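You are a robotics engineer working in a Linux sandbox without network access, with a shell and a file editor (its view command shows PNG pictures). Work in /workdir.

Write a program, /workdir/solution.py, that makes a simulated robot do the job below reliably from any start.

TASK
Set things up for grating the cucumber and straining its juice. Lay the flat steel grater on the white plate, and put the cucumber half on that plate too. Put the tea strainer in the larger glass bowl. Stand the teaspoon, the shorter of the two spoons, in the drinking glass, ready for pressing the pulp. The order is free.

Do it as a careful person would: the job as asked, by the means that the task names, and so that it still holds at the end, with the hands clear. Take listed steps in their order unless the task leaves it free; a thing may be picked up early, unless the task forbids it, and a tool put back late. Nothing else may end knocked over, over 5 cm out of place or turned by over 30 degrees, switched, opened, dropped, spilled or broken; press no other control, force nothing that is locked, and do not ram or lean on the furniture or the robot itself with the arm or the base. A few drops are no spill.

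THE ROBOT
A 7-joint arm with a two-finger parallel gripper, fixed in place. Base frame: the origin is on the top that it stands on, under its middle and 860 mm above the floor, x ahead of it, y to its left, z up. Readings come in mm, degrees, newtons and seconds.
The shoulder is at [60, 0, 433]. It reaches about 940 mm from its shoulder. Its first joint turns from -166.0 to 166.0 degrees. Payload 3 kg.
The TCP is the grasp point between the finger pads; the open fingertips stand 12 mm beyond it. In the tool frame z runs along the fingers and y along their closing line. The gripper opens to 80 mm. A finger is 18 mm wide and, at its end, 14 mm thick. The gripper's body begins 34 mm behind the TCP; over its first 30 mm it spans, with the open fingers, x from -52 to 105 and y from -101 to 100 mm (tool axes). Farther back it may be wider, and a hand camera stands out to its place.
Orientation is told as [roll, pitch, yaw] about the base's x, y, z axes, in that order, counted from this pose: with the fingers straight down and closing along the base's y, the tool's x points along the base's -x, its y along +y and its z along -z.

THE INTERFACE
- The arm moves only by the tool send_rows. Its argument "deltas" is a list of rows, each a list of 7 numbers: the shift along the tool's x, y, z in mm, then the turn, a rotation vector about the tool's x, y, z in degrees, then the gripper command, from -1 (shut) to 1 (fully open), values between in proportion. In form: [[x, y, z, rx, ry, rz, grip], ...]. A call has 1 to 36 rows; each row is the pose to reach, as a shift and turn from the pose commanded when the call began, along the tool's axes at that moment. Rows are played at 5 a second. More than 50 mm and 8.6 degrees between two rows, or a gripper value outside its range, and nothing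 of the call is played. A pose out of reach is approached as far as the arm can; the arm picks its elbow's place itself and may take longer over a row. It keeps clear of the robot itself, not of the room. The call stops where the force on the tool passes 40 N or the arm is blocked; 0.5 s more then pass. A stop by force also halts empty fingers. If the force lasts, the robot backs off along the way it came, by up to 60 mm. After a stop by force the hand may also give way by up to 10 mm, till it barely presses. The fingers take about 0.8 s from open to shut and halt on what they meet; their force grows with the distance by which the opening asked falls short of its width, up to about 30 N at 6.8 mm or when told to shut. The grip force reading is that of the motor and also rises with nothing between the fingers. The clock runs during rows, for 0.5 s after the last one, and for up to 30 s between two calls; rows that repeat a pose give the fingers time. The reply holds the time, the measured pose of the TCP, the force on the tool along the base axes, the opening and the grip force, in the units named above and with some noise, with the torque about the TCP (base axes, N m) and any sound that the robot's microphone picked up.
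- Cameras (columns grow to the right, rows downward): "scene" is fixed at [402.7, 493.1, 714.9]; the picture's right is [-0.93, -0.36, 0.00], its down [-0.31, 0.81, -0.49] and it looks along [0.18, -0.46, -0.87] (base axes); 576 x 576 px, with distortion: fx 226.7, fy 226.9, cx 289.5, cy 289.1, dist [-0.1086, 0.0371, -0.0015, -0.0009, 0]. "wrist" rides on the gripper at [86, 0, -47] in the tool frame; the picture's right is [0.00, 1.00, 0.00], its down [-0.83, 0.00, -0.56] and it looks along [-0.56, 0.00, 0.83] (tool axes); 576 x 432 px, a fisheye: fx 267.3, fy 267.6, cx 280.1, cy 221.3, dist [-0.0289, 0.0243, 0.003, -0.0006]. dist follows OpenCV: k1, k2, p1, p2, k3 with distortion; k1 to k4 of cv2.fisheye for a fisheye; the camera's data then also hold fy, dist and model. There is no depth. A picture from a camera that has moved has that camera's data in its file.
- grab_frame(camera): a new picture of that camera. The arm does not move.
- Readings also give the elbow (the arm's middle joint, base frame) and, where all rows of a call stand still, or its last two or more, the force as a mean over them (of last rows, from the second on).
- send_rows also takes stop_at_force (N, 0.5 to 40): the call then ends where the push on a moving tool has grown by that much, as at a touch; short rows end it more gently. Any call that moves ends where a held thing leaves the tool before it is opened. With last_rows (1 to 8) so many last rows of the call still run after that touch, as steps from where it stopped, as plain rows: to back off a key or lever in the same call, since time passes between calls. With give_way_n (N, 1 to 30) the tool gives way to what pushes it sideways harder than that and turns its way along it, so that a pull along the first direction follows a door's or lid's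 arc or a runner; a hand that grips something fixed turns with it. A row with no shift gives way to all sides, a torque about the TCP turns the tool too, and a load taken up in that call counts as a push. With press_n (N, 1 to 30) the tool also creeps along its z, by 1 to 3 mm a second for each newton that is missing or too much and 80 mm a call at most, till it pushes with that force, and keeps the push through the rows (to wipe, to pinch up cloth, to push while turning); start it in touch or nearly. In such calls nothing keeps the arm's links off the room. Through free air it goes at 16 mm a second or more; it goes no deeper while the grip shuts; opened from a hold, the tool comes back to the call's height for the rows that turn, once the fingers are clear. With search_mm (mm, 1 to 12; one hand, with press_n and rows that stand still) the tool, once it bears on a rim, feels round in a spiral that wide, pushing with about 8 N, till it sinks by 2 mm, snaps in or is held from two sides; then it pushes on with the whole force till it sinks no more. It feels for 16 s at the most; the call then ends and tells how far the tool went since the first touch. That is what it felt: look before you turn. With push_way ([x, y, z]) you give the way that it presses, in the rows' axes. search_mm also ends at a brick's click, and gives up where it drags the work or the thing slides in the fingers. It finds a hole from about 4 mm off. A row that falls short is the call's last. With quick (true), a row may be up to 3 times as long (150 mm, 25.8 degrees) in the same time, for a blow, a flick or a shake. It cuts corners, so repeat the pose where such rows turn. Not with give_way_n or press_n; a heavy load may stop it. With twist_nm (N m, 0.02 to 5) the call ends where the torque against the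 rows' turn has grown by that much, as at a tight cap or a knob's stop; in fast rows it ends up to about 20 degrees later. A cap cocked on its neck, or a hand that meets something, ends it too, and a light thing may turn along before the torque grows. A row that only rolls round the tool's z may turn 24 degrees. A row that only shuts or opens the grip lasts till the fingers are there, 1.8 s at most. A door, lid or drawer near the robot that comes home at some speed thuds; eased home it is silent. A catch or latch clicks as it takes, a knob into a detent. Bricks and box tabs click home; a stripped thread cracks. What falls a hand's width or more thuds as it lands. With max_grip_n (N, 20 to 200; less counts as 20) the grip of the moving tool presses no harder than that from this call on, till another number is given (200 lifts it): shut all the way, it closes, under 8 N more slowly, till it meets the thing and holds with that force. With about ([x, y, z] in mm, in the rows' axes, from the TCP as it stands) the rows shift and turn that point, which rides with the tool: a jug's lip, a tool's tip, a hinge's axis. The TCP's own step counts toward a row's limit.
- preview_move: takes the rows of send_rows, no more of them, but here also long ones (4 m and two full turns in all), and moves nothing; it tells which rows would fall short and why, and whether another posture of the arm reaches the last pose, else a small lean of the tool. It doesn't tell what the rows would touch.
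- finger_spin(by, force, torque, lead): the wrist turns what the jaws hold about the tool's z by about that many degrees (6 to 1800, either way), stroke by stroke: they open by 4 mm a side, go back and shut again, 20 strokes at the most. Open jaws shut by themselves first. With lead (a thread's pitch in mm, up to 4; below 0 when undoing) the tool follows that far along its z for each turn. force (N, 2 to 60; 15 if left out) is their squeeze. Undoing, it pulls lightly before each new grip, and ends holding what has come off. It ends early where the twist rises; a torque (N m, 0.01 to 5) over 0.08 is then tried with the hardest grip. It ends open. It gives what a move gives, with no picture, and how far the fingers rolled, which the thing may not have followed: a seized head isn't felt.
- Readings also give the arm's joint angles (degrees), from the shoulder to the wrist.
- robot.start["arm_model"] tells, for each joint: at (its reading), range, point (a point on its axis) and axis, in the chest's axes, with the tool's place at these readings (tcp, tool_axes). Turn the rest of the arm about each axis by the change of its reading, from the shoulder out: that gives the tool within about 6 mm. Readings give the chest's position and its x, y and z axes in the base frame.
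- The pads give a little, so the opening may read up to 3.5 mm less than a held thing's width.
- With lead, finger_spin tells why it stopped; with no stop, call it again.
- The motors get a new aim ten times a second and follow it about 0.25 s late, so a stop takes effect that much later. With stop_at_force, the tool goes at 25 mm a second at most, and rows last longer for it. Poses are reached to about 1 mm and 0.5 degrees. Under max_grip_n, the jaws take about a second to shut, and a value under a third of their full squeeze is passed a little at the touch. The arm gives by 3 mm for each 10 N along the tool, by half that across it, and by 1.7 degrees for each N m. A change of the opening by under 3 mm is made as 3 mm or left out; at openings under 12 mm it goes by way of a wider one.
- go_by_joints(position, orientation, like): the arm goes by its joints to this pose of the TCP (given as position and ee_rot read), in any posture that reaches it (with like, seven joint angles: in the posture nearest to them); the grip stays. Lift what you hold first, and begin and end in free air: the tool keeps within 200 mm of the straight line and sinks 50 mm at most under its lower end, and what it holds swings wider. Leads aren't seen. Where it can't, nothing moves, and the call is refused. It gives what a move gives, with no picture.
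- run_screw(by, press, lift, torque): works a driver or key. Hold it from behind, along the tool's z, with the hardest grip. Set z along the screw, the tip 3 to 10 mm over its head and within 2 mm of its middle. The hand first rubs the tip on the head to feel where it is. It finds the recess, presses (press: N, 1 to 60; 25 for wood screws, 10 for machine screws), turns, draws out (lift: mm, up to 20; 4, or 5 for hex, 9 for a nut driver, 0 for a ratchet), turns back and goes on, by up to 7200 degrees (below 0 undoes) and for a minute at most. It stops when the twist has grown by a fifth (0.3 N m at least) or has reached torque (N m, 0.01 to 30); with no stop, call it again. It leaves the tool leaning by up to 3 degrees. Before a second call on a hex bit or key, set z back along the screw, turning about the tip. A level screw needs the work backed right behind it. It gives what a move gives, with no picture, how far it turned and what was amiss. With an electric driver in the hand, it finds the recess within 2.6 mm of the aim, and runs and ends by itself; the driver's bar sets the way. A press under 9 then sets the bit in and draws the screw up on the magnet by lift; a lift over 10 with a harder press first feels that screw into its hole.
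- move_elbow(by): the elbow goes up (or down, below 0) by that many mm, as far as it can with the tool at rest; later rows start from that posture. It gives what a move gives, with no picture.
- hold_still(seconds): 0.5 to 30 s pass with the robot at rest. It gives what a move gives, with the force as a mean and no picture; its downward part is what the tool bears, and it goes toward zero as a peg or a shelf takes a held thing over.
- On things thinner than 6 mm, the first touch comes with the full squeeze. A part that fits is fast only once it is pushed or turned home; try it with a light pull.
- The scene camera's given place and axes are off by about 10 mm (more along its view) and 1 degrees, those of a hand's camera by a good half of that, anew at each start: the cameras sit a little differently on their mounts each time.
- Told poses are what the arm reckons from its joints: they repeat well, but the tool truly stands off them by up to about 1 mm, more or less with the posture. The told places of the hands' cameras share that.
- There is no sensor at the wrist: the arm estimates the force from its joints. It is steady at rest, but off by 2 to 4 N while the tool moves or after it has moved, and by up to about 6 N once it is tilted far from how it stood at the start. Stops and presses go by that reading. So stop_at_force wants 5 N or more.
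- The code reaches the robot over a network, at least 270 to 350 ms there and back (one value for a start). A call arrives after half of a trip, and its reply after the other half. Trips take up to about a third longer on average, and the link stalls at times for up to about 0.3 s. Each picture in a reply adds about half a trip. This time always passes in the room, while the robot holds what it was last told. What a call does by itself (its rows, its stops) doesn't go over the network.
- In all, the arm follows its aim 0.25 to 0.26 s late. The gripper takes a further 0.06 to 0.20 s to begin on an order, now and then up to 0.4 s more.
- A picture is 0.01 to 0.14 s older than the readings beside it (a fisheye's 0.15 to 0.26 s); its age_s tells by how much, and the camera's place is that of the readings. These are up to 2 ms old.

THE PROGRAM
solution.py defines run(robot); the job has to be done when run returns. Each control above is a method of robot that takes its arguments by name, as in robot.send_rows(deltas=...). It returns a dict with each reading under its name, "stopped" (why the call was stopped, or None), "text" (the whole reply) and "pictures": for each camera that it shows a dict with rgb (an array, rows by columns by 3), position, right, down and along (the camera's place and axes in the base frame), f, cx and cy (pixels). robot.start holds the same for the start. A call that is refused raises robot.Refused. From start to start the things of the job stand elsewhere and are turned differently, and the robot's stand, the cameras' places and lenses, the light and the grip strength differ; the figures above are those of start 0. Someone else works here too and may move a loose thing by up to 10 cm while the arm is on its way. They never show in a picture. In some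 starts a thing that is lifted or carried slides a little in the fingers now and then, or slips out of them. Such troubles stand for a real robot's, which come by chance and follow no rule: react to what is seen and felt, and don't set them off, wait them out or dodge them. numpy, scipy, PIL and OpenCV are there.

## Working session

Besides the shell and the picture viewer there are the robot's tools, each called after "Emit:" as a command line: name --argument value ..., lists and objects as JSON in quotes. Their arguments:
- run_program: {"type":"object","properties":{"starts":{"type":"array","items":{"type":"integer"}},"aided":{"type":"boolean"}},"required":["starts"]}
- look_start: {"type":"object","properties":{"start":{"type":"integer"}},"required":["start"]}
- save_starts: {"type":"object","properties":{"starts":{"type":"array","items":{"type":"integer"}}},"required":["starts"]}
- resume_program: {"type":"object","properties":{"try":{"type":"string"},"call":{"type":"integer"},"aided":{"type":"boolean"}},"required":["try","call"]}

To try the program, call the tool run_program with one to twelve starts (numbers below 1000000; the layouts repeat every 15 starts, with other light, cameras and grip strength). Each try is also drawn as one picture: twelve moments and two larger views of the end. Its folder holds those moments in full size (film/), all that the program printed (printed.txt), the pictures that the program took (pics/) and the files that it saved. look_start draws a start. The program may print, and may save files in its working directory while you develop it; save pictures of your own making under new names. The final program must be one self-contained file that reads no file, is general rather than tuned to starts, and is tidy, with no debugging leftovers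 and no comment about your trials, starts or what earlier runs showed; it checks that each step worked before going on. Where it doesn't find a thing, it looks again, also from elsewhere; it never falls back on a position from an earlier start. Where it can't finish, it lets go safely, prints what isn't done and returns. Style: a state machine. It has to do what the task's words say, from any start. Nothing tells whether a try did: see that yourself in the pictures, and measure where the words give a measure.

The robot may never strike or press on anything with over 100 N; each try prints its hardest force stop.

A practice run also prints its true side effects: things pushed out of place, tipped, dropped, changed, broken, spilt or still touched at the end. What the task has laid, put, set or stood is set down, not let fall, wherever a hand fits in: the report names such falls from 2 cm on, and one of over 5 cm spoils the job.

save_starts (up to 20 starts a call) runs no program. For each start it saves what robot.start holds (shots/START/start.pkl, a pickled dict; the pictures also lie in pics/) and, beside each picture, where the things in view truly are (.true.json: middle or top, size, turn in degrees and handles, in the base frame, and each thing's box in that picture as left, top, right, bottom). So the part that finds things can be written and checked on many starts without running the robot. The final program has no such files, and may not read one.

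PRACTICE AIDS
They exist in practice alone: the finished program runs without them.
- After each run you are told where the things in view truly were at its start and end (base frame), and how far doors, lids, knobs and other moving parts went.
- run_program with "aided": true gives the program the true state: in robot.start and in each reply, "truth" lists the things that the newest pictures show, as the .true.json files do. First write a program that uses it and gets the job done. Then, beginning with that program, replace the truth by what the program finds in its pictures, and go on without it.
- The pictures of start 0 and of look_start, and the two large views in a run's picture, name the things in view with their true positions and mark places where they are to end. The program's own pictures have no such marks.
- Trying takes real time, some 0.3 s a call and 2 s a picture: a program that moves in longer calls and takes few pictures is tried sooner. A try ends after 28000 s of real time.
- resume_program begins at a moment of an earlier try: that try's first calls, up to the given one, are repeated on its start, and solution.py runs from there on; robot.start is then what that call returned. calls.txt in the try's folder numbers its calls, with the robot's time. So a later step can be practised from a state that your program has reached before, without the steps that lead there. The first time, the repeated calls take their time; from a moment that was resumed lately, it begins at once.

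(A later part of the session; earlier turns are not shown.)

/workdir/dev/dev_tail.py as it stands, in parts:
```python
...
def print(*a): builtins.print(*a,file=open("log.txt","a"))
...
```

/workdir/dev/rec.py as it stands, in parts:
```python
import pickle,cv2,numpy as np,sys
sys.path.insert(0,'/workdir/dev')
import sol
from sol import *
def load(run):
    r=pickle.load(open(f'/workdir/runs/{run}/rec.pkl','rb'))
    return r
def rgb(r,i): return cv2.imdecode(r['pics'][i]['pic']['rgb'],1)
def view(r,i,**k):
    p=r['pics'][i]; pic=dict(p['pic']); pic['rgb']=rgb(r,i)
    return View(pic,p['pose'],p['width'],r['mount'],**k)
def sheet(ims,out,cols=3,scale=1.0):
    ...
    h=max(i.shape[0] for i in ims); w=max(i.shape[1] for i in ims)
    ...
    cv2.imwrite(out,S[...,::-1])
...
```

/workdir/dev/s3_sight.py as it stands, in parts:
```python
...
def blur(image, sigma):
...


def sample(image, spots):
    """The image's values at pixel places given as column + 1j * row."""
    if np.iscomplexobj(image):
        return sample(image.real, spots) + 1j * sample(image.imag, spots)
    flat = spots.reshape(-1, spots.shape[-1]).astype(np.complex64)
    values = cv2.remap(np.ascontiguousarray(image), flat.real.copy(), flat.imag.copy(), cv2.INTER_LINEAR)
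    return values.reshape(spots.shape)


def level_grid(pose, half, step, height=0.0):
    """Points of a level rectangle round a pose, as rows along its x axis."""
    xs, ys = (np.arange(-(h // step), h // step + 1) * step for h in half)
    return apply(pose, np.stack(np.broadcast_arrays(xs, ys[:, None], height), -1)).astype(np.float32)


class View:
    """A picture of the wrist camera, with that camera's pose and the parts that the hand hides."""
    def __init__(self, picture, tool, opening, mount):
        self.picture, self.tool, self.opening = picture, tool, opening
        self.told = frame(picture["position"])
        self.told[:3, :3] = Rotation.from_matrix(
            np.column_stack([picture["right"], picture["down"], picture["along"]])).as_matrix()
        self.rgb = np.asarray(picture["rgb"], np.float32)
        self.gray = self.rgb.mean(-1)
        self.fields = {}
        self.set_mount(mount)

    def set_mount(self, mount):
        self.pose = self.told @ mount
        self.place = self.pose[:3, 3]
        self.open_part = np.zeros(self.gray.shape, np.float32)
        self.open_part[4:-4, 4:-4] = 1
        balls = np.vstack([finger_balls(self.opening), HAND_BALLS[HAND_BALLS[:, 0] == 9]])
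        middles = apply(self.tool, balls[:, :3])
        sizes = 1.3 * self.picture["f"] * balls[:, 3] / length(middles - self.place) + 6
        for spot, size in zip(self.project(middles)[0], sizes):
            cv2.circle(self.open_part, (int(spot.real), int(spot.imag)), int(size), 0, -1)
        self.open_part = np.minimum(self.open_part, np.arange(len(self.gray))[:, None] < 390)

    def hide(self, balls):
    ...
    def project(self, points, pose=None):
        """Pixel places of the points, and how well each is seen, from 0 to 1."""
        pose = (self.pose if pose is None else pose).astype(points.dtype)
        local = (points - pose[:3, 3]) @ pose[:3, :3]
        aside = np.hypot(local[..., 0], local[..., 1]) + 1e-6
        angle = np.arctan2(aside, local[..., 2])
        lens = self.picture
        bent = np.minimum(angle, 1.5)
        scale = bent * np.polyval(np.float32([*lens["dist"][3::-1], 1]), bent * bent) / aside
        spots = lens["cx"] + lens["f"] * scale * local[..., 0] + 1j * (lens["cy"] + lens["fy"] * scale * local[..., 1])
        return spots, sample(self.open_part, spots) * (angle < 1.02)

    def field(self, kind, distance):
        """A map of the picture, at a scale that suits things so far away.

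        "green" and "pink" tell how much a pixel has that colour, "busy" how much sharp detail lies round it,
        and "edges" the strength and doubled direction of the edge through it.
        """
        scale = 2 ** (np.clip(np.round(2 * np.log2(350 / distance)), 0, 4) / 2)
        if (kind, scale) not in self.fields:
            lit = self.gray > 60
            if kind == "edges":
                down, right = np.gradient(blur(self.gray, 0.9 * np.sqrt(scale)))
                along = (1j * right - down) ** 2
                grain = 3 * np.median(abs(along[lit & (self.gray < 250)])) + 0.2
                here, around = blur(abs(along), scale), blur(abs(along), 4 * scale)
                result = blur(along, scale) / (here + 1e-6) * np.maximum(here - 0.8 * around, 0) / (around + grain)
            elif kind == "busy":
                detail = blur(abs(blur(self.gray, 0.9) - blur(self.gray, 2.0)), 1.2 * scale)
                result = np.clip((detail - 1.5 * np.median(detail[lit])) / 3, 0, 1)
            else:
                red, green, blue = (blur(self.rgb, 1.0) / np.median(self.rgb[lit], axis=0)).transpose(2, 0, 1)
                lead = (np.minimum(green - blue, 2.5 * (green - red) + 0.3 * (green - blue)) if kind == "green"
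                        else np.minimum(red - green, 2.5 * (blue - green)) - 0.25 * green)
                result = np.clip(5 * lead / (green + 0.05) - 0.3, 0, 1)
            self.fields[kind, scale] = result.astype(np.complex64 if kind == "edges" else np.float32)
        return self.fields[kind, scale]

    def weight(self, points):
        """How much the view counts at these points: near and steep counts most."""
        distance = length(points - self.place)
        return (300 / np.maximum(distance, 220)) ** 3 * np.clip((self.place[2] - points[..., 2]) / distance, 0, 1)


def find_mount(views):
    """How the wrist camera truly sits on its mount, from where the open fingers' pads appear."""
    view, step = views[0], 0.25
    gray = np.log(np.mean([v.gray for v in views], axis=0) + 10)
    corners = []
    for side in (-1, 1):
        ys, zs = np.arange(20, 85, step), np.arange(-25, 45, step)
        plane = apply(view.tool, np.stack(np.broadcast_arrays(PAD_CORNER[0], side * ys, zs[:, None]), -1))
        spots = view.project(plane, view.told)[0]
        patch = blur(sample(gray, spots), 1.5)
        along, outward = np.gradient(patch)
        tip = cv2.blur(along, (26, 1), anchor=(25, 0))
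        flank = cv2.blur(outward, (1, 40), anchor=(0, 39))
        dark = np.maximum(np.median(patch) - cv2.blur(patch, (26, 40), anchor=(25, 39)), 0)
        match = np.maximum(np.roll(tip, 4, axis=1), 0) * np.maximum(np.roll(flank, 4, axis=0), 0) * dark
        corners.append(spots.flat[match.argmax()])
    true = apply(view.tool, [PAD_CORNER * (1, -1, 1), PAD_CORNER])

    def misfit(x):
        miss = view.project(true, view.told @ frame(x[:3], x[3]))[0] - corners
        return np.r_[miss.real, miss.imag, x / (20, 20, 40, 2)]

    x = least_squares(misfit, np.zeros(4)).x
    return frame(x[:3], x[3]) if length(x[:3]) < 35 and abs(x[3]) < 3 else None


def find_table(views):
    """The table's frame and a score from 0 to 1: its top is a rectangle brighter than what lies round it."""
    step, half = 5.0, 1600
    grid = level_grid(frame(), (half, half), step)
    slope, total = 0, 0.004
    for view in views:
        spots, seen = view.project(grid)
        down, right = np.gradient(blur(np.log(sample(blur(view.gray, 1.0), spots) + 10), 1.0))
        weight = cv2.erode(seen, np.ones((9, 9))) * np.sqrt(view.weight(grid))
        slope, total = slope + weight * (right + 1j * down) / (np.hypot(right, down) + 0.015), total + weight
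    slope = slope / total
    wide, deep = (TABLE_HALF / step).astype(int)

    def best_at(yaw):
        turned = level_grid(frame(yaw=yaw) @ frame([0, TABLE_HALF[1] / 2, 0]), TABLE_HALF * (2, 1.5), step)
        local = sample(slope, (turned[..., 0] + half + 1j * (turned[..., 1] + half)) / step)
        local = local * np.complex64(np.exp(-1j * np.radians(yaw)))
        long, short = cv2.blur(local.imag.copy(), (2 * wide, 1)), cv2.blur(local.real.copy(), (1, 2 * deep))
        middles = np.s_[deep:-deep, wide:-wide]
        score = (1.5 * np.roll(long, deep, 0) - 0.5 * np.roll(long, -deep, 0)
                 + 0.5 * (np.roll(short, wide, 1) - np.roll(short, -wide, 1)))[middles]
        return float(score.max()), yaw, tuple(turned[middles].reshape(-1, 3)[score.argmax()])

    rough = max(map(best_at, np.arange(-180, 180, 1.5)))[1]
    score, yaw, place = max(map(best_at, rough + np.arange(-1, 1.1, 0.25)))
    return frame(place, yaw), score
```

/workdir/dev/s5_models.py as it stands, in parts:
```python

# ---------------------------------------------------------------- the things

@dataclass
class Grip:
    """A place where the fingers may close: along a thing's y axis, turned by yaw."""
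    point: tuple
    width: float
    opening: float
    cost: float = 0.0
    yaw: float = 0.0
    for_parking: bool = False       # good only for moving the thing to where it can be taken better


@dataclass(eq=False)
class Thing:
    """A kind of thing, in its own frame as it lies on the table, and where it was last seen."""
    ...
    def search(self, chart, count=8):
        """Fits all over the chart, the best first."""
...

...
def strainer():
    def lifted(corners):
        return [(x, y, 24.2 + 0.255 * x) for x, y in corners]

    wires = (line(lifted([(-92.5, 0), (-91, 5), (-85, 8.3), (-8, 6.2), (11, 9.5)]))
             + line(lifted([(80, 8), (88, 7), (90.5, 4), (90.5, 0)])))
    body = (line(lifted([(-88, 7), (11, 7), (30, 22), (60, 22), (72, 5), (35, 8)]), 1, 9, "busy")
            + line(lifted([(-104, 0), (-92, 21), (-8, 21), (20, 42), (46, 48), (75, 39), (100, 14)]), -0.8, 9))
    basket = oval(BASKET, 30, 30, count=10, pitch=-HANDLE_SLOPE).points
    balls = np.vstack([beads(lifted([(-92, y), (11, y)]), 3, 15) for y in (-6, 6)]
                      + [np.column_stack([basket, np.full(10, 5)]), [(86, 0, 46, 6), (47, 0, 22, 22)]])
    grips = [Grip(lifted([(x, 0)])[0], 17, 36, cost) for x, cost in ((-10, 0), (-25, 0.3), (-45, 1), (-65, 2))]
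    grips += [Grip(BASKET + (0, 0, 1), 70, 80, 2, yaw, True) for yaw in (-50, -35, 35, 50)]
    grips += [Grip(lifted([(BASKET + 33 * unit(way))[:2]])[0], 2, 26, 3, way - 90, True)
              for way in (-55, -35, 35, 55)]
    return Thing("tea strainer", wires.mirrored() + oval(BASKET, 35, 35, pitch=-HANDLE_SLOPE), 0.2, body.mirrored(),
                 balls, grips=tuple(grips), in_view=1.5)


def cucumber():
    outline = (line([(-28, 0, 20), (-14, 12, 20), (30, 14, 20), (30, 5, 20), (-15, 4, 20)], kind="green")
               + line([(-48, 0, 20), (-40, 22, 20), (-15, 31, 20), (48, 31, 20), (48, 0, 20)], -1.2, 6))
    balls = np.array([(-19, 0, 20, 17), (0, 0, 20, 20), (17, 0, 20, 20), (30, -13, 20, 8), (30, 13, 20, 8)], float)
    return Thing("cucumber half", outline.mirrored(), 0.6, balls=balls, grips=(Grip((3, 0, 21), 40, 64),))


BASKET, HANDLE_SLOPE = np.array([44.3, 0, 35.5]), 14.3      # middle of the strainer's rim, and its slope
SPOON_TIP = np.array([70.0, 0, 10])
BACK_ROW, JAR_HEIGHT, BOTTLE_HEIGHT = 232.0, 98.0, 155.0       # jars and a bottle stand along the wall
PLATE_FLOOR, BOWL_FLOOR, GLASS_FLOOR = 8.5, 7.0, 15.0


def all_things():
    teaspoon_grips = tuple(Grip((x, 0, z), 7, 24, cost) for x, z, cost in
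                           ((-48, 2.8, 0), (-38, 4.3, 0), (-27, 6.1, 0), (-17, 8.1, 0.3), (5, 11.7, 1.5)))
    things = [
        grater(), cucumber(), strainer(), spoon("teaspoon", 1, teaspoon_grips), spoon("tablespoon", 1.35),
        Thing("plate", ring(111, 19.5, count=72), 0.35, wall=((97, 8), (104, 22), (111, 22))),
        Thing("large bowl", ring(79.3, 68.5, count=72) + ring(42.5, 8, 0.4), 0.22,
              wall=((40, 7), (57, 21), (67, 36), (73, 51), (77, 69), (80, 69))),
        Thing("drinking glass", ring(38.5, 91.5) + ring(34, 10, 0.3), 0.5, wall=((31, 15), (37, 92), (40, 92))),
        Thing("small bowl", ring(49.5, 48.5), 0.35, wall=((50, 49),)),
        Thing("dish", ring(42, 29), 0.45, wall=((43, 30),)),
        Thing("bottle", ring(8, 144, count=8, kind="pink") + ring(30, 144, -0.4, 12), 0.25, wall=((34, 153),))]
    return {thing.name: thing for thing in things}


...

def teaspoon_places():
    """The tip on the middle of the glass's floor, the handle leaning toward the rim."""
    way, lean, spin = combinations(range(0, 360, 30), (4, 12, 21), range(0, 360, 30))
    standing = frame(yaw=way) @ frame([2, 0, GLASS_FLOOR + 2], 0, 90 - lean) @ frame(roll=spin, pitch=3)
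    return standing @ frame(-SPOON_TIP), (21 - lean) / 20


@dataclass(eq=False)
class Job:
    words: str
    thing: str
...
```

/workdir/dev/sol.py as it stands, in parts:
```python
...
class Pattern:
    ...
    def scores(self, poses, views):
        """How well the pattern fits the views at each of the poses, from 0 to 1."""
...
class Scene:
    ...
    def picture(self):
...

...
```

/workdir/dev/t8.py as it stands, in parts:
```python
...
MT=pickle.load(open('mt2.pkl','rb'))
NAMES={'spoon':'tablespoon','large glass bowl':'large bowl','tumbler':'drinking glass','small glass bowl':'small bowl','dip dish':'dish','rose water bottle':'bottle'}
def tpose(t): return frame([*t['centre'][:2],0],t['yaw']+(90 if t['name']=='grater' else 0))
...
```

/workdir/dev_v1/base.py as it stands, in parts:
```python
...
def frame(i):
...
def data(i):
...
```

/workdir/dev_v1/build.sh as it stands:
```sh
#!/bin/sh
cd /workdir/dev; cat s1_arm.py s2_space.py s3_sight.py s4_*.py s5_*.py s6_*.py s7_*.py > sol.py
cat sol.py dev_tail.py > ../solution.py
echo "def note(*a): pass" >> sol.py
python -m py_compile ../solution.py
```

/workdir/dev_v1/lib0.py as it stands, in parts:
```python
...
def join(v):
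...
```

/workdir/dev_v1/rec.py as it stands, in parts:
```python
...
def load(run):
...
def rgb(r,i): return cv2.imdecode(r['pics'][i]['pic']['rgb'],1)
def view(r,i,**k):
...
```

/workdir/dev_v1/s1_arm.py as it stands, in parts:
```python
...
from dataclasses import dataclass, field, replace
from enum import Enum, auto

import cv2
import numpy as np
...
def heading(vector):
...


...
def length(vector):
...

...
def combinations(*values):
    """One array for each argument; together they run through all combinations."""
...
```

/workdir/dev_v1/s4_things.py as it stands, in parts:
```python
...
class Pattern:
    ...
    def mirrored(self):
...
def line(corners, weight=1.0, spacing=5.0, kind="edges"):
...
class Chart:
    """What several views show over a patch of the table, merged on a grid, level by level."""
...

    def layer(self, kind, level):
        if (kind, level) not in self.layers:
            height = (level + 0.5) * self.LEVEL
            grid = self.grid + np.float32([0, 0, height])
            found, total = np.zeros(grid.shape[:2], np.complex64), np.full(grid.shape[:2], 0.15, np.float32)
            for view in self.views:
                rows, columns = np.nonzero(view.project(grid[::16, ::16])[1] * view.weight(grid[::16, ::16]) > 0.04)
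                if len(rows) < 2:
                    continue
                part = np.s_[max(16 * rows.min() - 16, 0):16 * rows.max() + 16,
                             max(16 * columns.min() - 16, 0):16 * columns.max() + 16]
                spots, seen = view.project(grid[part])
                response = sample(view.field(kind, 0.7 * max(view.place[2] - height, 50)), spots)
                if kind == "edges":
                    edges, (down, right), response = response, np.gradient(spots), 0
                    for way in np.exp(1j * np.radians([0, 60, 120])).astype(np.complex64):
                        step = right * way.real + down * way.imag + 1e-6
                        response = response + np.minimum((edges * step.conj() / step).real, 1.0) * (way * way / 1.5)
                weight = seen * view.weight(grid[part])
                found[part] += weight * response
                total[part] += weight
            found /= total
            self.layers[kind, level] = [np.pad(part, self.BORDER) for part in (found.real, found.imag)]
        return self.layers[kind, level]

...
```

View /tmp/s1.png

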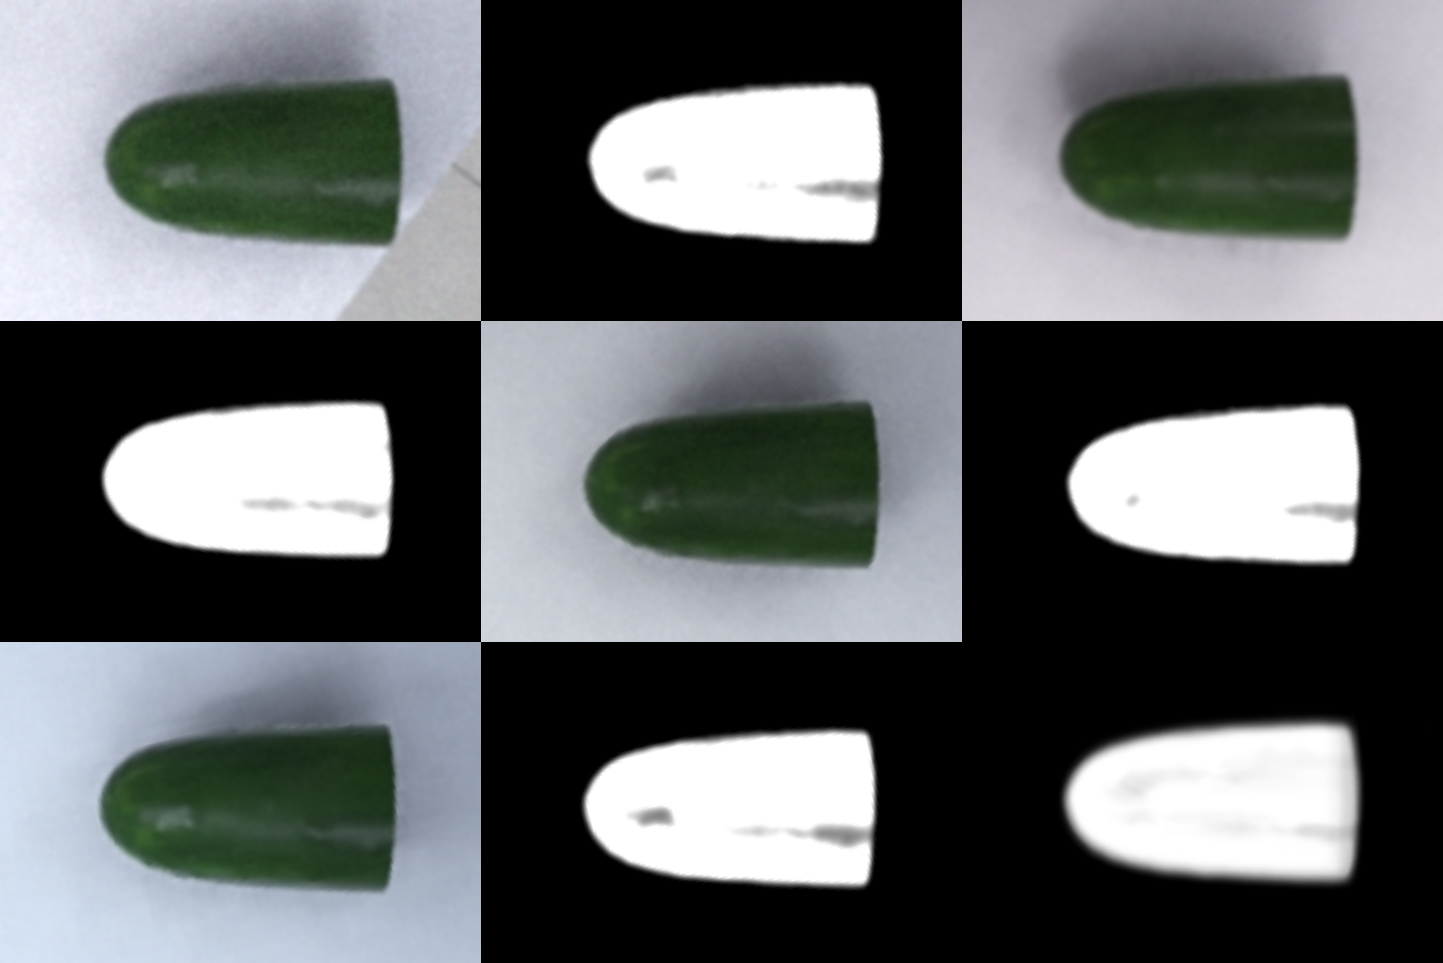

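View /tmp/s.png

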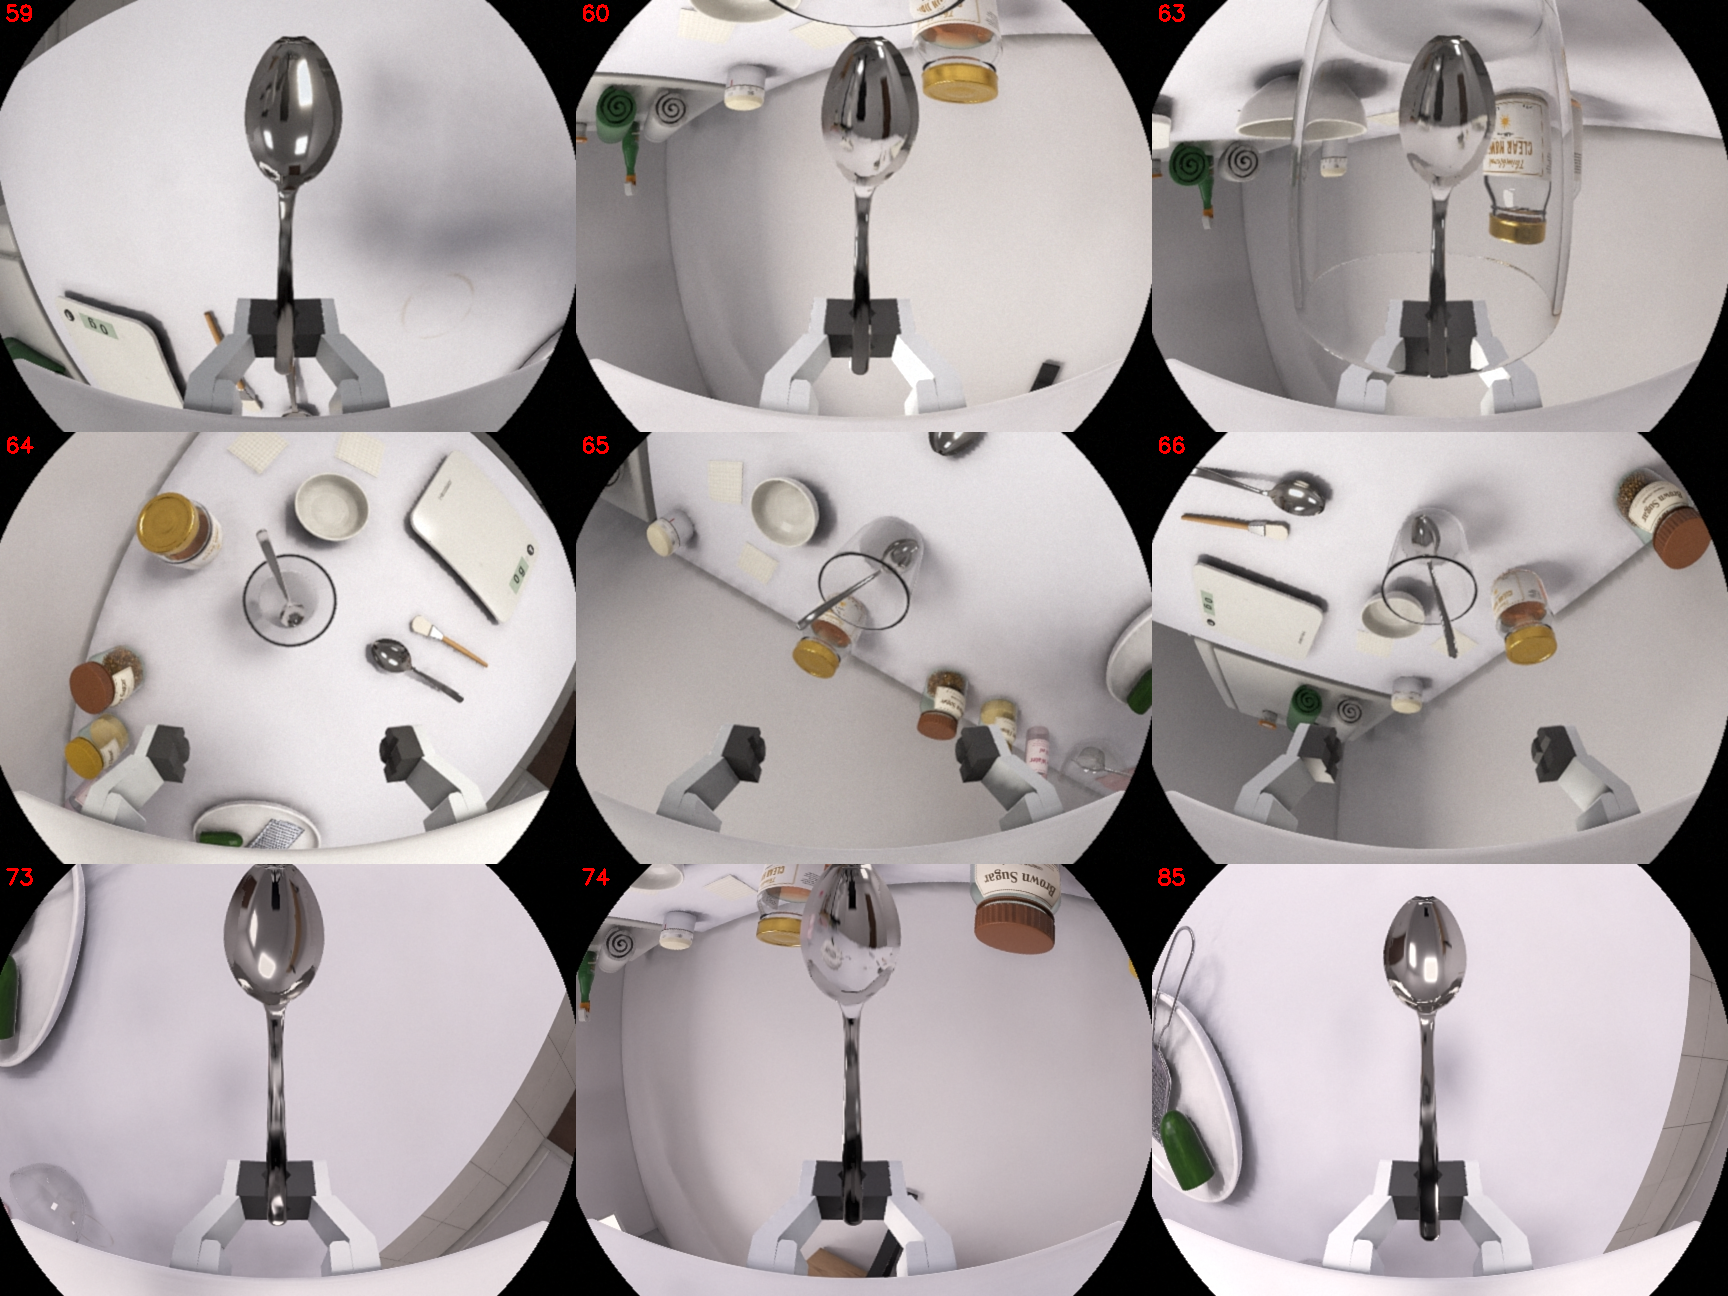

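```bash
cd /workdir/dev; python - <<'E'
def sub(f,a,b,n=1):
    s=open(f).read(); assert s.count(a)>=1,(f,a); open(f,'w').write(s.replace(a,b) if n==0 else s.replace(a,b,n))
sub('s1_arm.py',"from enum import Enum, auto\n","from enum import Enum, auto\nfrom functools import lru_cache\n")
f='s3_sight.py'
s=open(f).read()
a=s.index("def sample(image"); b=s.index("def level_grid")
s=s[:a]+'''def sample(image, spots):
    """The values of a real or complex image at pixel places given as column + 1j * row."""
    if np.iscomplexobj(image):
        return sample(image[..., None].view(np.float32), spots).view(np.complex64)[..., 0]
    places = np.ascontiguousarray(spots, np.complex64).reshape(-1, spots.shape[-1], 1).view(np.float32)
    return cv2.remap(image, places, None, cv2.INTER_LINEAR).reshape(spots.shape + image.shape[2:])


'''+s[b:]
s=s.replace('''        self.rgb = np.asarray(picture["rgb"], np.float32)
        self.gray = self.rgb.mean(-1)
        self.fields = {}
        self.set_mount(mount)
''','''        self.rgb = np.asarray(picture["rgb"])
        self.set_mount(mount)

    def gray(self):
        return self.rgb.mean(-1, dtype=np.float32)
''')
s=s.replace('''        self.open_part = np.zeros(self.gray.shape, np.float32)
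        self.open_part[4:-4, 4:-4] = 1
''','''        self.open_part = np.zeros(self.rgb.shape[:2], np.uint8)
        self.open_part[4:390, 4:-4] = 1
''')
s=s.replace('''        self.open_part = np.minimum(self.open_part, np.arange(len(self.gray))[:, None] < 390)
''','')
s=s.replace("and how well each is seen, from 0 to 1.","and for each 1 if it is in sight, else 0.")
a=s.index("    def field(self"); b=s.index("    def weight(self")
s=s[:a]+'''    def field(self, kind, distance):
        """A map of the picture, at a scale that suits things so far away.

        "green" and "pink" tell how much a pixel has that colour, "busy" how much sharp detail lies round it,
        and "edges" the strength and doubled direction of the edge through it.
        """
        if kind in ("green", "pink"):
            return self.scaled_field(kind, 1.0)
        return self.scaled_field(kind, float(2 ** (np.clip(np.round(2 * np.log2(350 / distance)), 0, 4) / 2)))

    @lru_cache(maxsize=24)
    def scaled_field(self, kind, scale):
        gray = self.gray()
        lit = gray > 60
        if kind == "edges":
            down, right = np.gradient(blur(gray, 0.9 * np.sqrt(scale)))
            along = (1j * right - down) ** 2
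            grain = 3 * np.median(abs(along[lit & (gray < 250)])) + 0.2
            here, around = blur(abs(along), scale), blur(abs(along), 4 * scale)
            return blur(along, scale) / (here + 1e-6) * np.maximum(here - 0.8 * around, 0) / (around + grain)
        if kind == "busy":
            detail = blur(abs(blur(gray, 0.9) - blur(gray, 2.0)), 1.2 * scale)
            return np.clip((detail - 1.5 * np.median(detail[lit])) / 3, 0, 1)
        red, green, blue = (blur(self.rgb, scale) / np.float32(np.median(self.rgb[lit], axis=0))).transpose(2, 0, 1)
        lead = (np.minimum(green - blue, 2.5 * (green - red) + 0.3 * (green - blue)) if kind == "green"
                else np.minimum(red - green, 2.5 * (blue - green)) - 0.25 * green)
        return np.clip(5 * lead / (green + 0.05) - 0.3, 0, 1)

'''+s[b:]
s=s.replace("[v.gray for v in views]","[v.gray() for v in views]").replace("blur(view.gray, 1.0)","blur(view.gray(), 1.0)")
s=s.replace("cv2.erode(seen, np.ones((9, 9)))","cv2.erode(seen, np.ones((9, 9), np.uint8))")
s=s.replace("    slope = slope / total\n","    slope = (slope / total).astype(np.complex64)\n")
open(f,'w').write(s)
f='s4_things.py'
sub(f,'''    def layer(self, kind, level):
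        if (kind, level) not in self.layers:
''','''    def layer(self, kind, level):
        if (kind, level) not in self.layers:
            if len(self.layers) > 6:
                del self.layers[next(iter(self.layers))]
''')
f='s5_models.py'
s=open(f).read()
a=s.index("def cucumber():"); b=s.index("BASKET, HANDLE_SLOPE =")
s=s[:a]+'''def cucumber():
    def lifted(corners):
        return [(x, y, 20) for x, y in corners]

    inside = line(lifted([(-31.5, 0), (-26, 9), (-16, 13), (0, 15.5), (31, 16.5), (31, 0)]), 1, 4, "green")
    outside = line(lifted([(-39, 0), (-36, 10), (-29, 17), (-16, 21), (0, 23), (44, 24.5), (48, 0)]), -0.8, 4)
    balls = np.array([(-19, 0, 20, 17), (0, 0, 20, 20), (17, 0, 20, 20), (30, -13, 20, 8), (30, 13, 20, 8)], float)
    return Thing("cucumber half", (inside + outside).mirrored(), 0.6, balls=balls,
                 grips=(Grip((8, 0, 21), 38, 66, force=GENTLE),))


'''+s[b:]
s=s.replace('''# ---------------------------------------------------------------- the things

''','''# ---------------------------------------------------------------- the things

GENTLE, FIRM = 20, 200      # limits of the grip force, N


''')
s=s.replace('''    for_parking: bool = False       # good only for moving the thing to where it can be taken better
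''','''    for_parking: bool = False       # good only for moving the thing to where it can be taken better
    force: float = FIRM
''')
s=s.replace("70, 80, 2, yaw, True)","70, 80, 2, yaw, True, GENTLE)")
s=s.replace("8.5, 7.0, 15.0","7.0, 7.0, 11.0").replace("wall=((31, 15), (37, 92), (40, 92))","wall=((31, 11), (37, 92), (40, 92))")
a=s.index("def teaspoon_places"); b=s.index("@dataclass(eq=False)\nclass Job")
s=s[:a]+'''def teaspoon_places():
    """The tip on the glass's floor, the handle leaning toward the rim, best as far as it will lean by itself."""
    way, lean, spin = combinations(range(0, 360, 30), (4, 12, 21, 27, 32), range(0, 360, 30))
    aside = np.maximum(81 * np.tan(np.radians(lean)) - 27, 0)
    tips = np.column_stack([aside, 0 * aside, 0 * aside + GLASS_FLOOR + 1.5])
    standing = frame(yaw=way) @ frame(tips, 0, 90 - lean) @ frame(roll=spin, pitch=3)
    return standing @ frame(-SPOON_TIP), (32 - lean) / 20


'''+s[b:]
open(f,'w').write(s)
E
./build.sh; cat > t12.py <<'E'
from rec import *
import base,pickle,resource,time
from t8 import NAMES,tpose,MT
def mem(): return resource.getrusage(0).ru_maxrss//1024
th=all_things()['cucumber half']; E=[]
for i in map(int,sys.argv[1:]):
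    D=base.data(i); t=[t for s in D['shots'] for t in s['truth'] if t['name']=='cucumber half'][0]; T=tpose(t); out=[]
    for tag in('survey','cucumber half'):
        V=[View(s['pic'],s['pose'],s['width'],MT[i][0]) for s in D['shots'] if s['tag']==tag]
        if tag=='survey':
            f=th.search(Chart(V,MT[i][1],(750,420))); far=[s for p,s in f if length(p[:3,3]-T[:3,3])>40]; f=f[0]; out.append('false %.2f'%max(far,default=0))
            L=[f]
        else: L=[th.search(Chart([v],frame(T[:3,3]),(100,100)))[0] for v in V]
        for p,s in L:
            d=np.linalg.inv(T)@p; out.append('%.0f,%.0f,%.0f s%.2f'%(d[0,3],d[1,3],heading(d[:2,0]),s))
    print(i,' | '.join(out),mem())
E
python t12.py 0 1 2 3 4 5 6 7 8 9 10 11 12 13 14
```

```text
0 false 0.50 | 2,1,2 s0.90 | 0,0,4 s0.98 | 25,2,-180 s0.82 167
1 false 0.00 | -3,1,-1 s0.81 | -2,-1,-1 s0.98 | -0,-1,-4 s0.96 184
2 false 0.00 | 1,1,-2 s0.92 | -1,1,-3 s0.98 | 4,1,-2 s0.90 199
3 false 0.00 | -0,2,-1 s0.84 | -2,2,2 s0.97 | 8,1,-0 s0.83 215
4 false 0.00 | -2,-0,-2 s0.79 | 3,0,-1 s0.98 | 3,0,3 s0.94 217
5 false 0.45 | 0,0,-0 s0.78 | -1,-0,1 s0.98 | 3,0,2 s0.97 222
6 false 0.00 | 0,-1,1 s0.82 | 3,-2,-2 s0.98 | -4,-2,-1 s0.98 222
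7 false 0.00 | -1,-2,0 s0.81 | -3,-1,1 s0.98 | -2,-2,2 s0.98 222
8 false 0.00 | -3,0,1 s0.85 | 3,-0,-0 s0.98 | -4,2,1 s0.96 222
9 false 0.00 | -2,-2,1 s0.88 | 2,-0,-1 s0.97 | -4,-0,4 s0.96 223
10 false 0.54 | -2,-1,-1 s0.83 | -3,0,3 s0.98 | 2,-1,3 s0.83 223
11 false 0.00 | 0,-1,1 s0.81 | 1,-2,-1 s0.98 | 0,-0,3 s0.98 223
12 false 0.00 | -3,1,0 s0.86 | -4,0,-1 s0.98 | 6,2,-0 s0.83 223
13 false 0.00 | -1,-3,-0 s0.89 | 2,-2,-0 s0.97 | 5,-1,-1 s0.97 223
14 false 0.00 | -0,0,1 s0.84 | -2,0,1 s0.98 | -2,1,1 s0.98 223
```

```bash
cd /workdir/dev; cat > t13.py <<'E'
from rec import *
TH=all_things(); ims=[]
def inhand(th,held,v):
    x,z,p=combinations(range(-24,25,2),(-3,0,3),range(-40,41,2))
    pinch=frame([0,0,6]); c=v.tool@pinch@frame(np.c_[x,0*x,z],0,p)@np.linalg.inv(pinch)@held
    sc=th.outline.scores(c,[v]); pen=sc*(1-0.004*abs(x)-0.01*abs(z)-0.004*abs(p)); k=pen.argmax()
    near=(abs(x)<=4)&(abs(p)<=4)
    return c[k],sc[k],sc[near].max(),(x[k],z[k],p[k])
for run in sys.argv[1:]:
  r=load(run)
  for e in r['rec']:
    if e['what']!='held' or e['name']=='cucumber half': continue
    v=view(r,e['pic']); th=TH[e['name']]; W=v.tool@e['held']
    P,s,sn,d=inhand(th,e['held'],v)
    t=[t for t in r['pics'][e['pic']]['truth'] if t['name']==e['name']][0]
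    tilt=lambda W:np.degrees(np.arccos(W[2,2]))
    print(run,e['name'],e['pic'],'near %.2f best %.2f'%(sn,s),np.array(d),'tilt pred %.0f fit %.0f true %d'%(tilt(W),tilt(P),t['tilt']))
E
python t13.py 007_start0 010_start8 010_start12
```

```text
007_start0 grater 26 near 0.43 best 0.43 [0. 0. 0.] tilt pred 0 fit 0 true 0
007_start0 grater 27 near 0.37 best 0.37 [2. 0. 0.] tilt pred 4 fit 4 true 4
007_start0 grater 28 near 0.29 best 0.29 [ 0. -3. -8.] tilt pred 4 fit 4 true 4
007_start0 tea strainer 46 near 0.40 best 0.39 [-2.  0.  2.] tilt pred 0 fit 2 true 0
007_start0 tea strainer 47 near 0.38 best 0.38 [ 2. -3. -2.] tilt pred 33 fit 35 true 33
007_start0 tea strainer 54 near 0.42 best 0.42 [ 2. -3. -2.] tilt pred 0 fit 2 true 0
007_start0 tea strainer 55 near 0.38 best 0.38 [ 0. -3.  0.] tilt pred 0 fit 0 true 0
007_start0 tea strainer 61 near 0.46 best 0.48 [ 2. -3. -6.] tilt pred 0 fit 6 true 2
007_start0 tea strainer 62 near 0.40 best 0.40 [ 2.  0. -4.] tilt pred 33 fit 29 true 33
007_start0 tea strainer 63 near 0.42 best 0.42 [ 2.  0. -4.] tilt pred 33 fit 29 true 33
010_start8 grater 27 near 0.26 best 0.30 [-6.  3.  0.] tilt pred 0 fit 0 true 0
010_start8 grater 28 near 0.30 best 0.32 [-8.  3.  0.] tilt pred 4 fit 4 true 4
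010_start8 grater 29 near 0.24 best 0.24 [-2.  0.  0.] tilt pred 4 fit 4 true 4
010_start8 tea strainer 49 near 0.53 best 0.51 [0. 0. 2.] tilt pred 0 fit 2 true 1
010_start8 tea strainer 50 near 0.59 best 0.59 [ 0.  0. -4.] tilt pred 33 fit 37 true 37
010_start8 tea strainer 51 near 0.57 best 0.57 [ 0.  0. -2.] tilt pred 32 fit 34 true 35
010_start8 teaspoon 65 near 0.53 best 0.53 [ 0.  3. -4.] tilt pred 0 fit 4 true 4
010_start8 teaspoon 66 near 0.54 best 0.54 [ 0.  3. -4.] tilt pred 0 fit 4 true 4
010_start8 teaspoon 67 near 0.18 best 0.18 [0. 0. 0.] tilt pred 0 fit 0 true 4
010_start8 teaspoon 73 near 0.61 best 0.59 [0. 0. 0.] tilt pred 0 fit 0 true 5
010_start8 teaspoon 74 near 0.15 best 0.15 [ 2.  0. -2.] tilt pred 85 fit 87 true 86
010_start8 teaspoon 85 near 0.40 best 0.58 [  0.   0. -14.] tilt pred 0 fit 14 true 14
010_start8 teaspoon 86 near 0.39 best 0.39 [-2.  0. -2.] tilt pred 0 fit 2 true 8
010_start12 grater 19 near 0.38 best 0.38 [0. 3. 0.] tilt pred 0 fit 0 true 0
010_start12 grater 20 near 0.40 best 0.40 [ 0.  3. -2.] tilt pred 4 fit 2 true 4
010_start12 grater 21 near 0.43 best 0.42 [2. 0. 0.] tilt pred 4 fit 4 true 4
010_start12 tea strainer 48 near 0.43 best 0.43 [2. 3. 2.] tilt pred 0 fit 2 true 1
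010_start12 tea strainer 49 near 0.39 best 0.38 [ 2.  0. -2.] tilt pred 33 fit 31 true 33
010_start12 tea strainer 50 near 0.39 best 0.39 [2. 3. 2.] tilt pred 33 fit 35 true 33
010_start12 teaspoon 59 near 0.42 best 0.42 [-2.  3.  4.] tilt pred 0 fit 4 true 1
010_start12 teaspoon 60 near 0.21 best 0.21 [ 0. -3.  0.] tilt pred 81 fit 81 true 81
010_start12 teaspoon 63 near 0.13 best 0.18 [ 20.   0. -22.] tilt pred 81 fit 103 true 81
```

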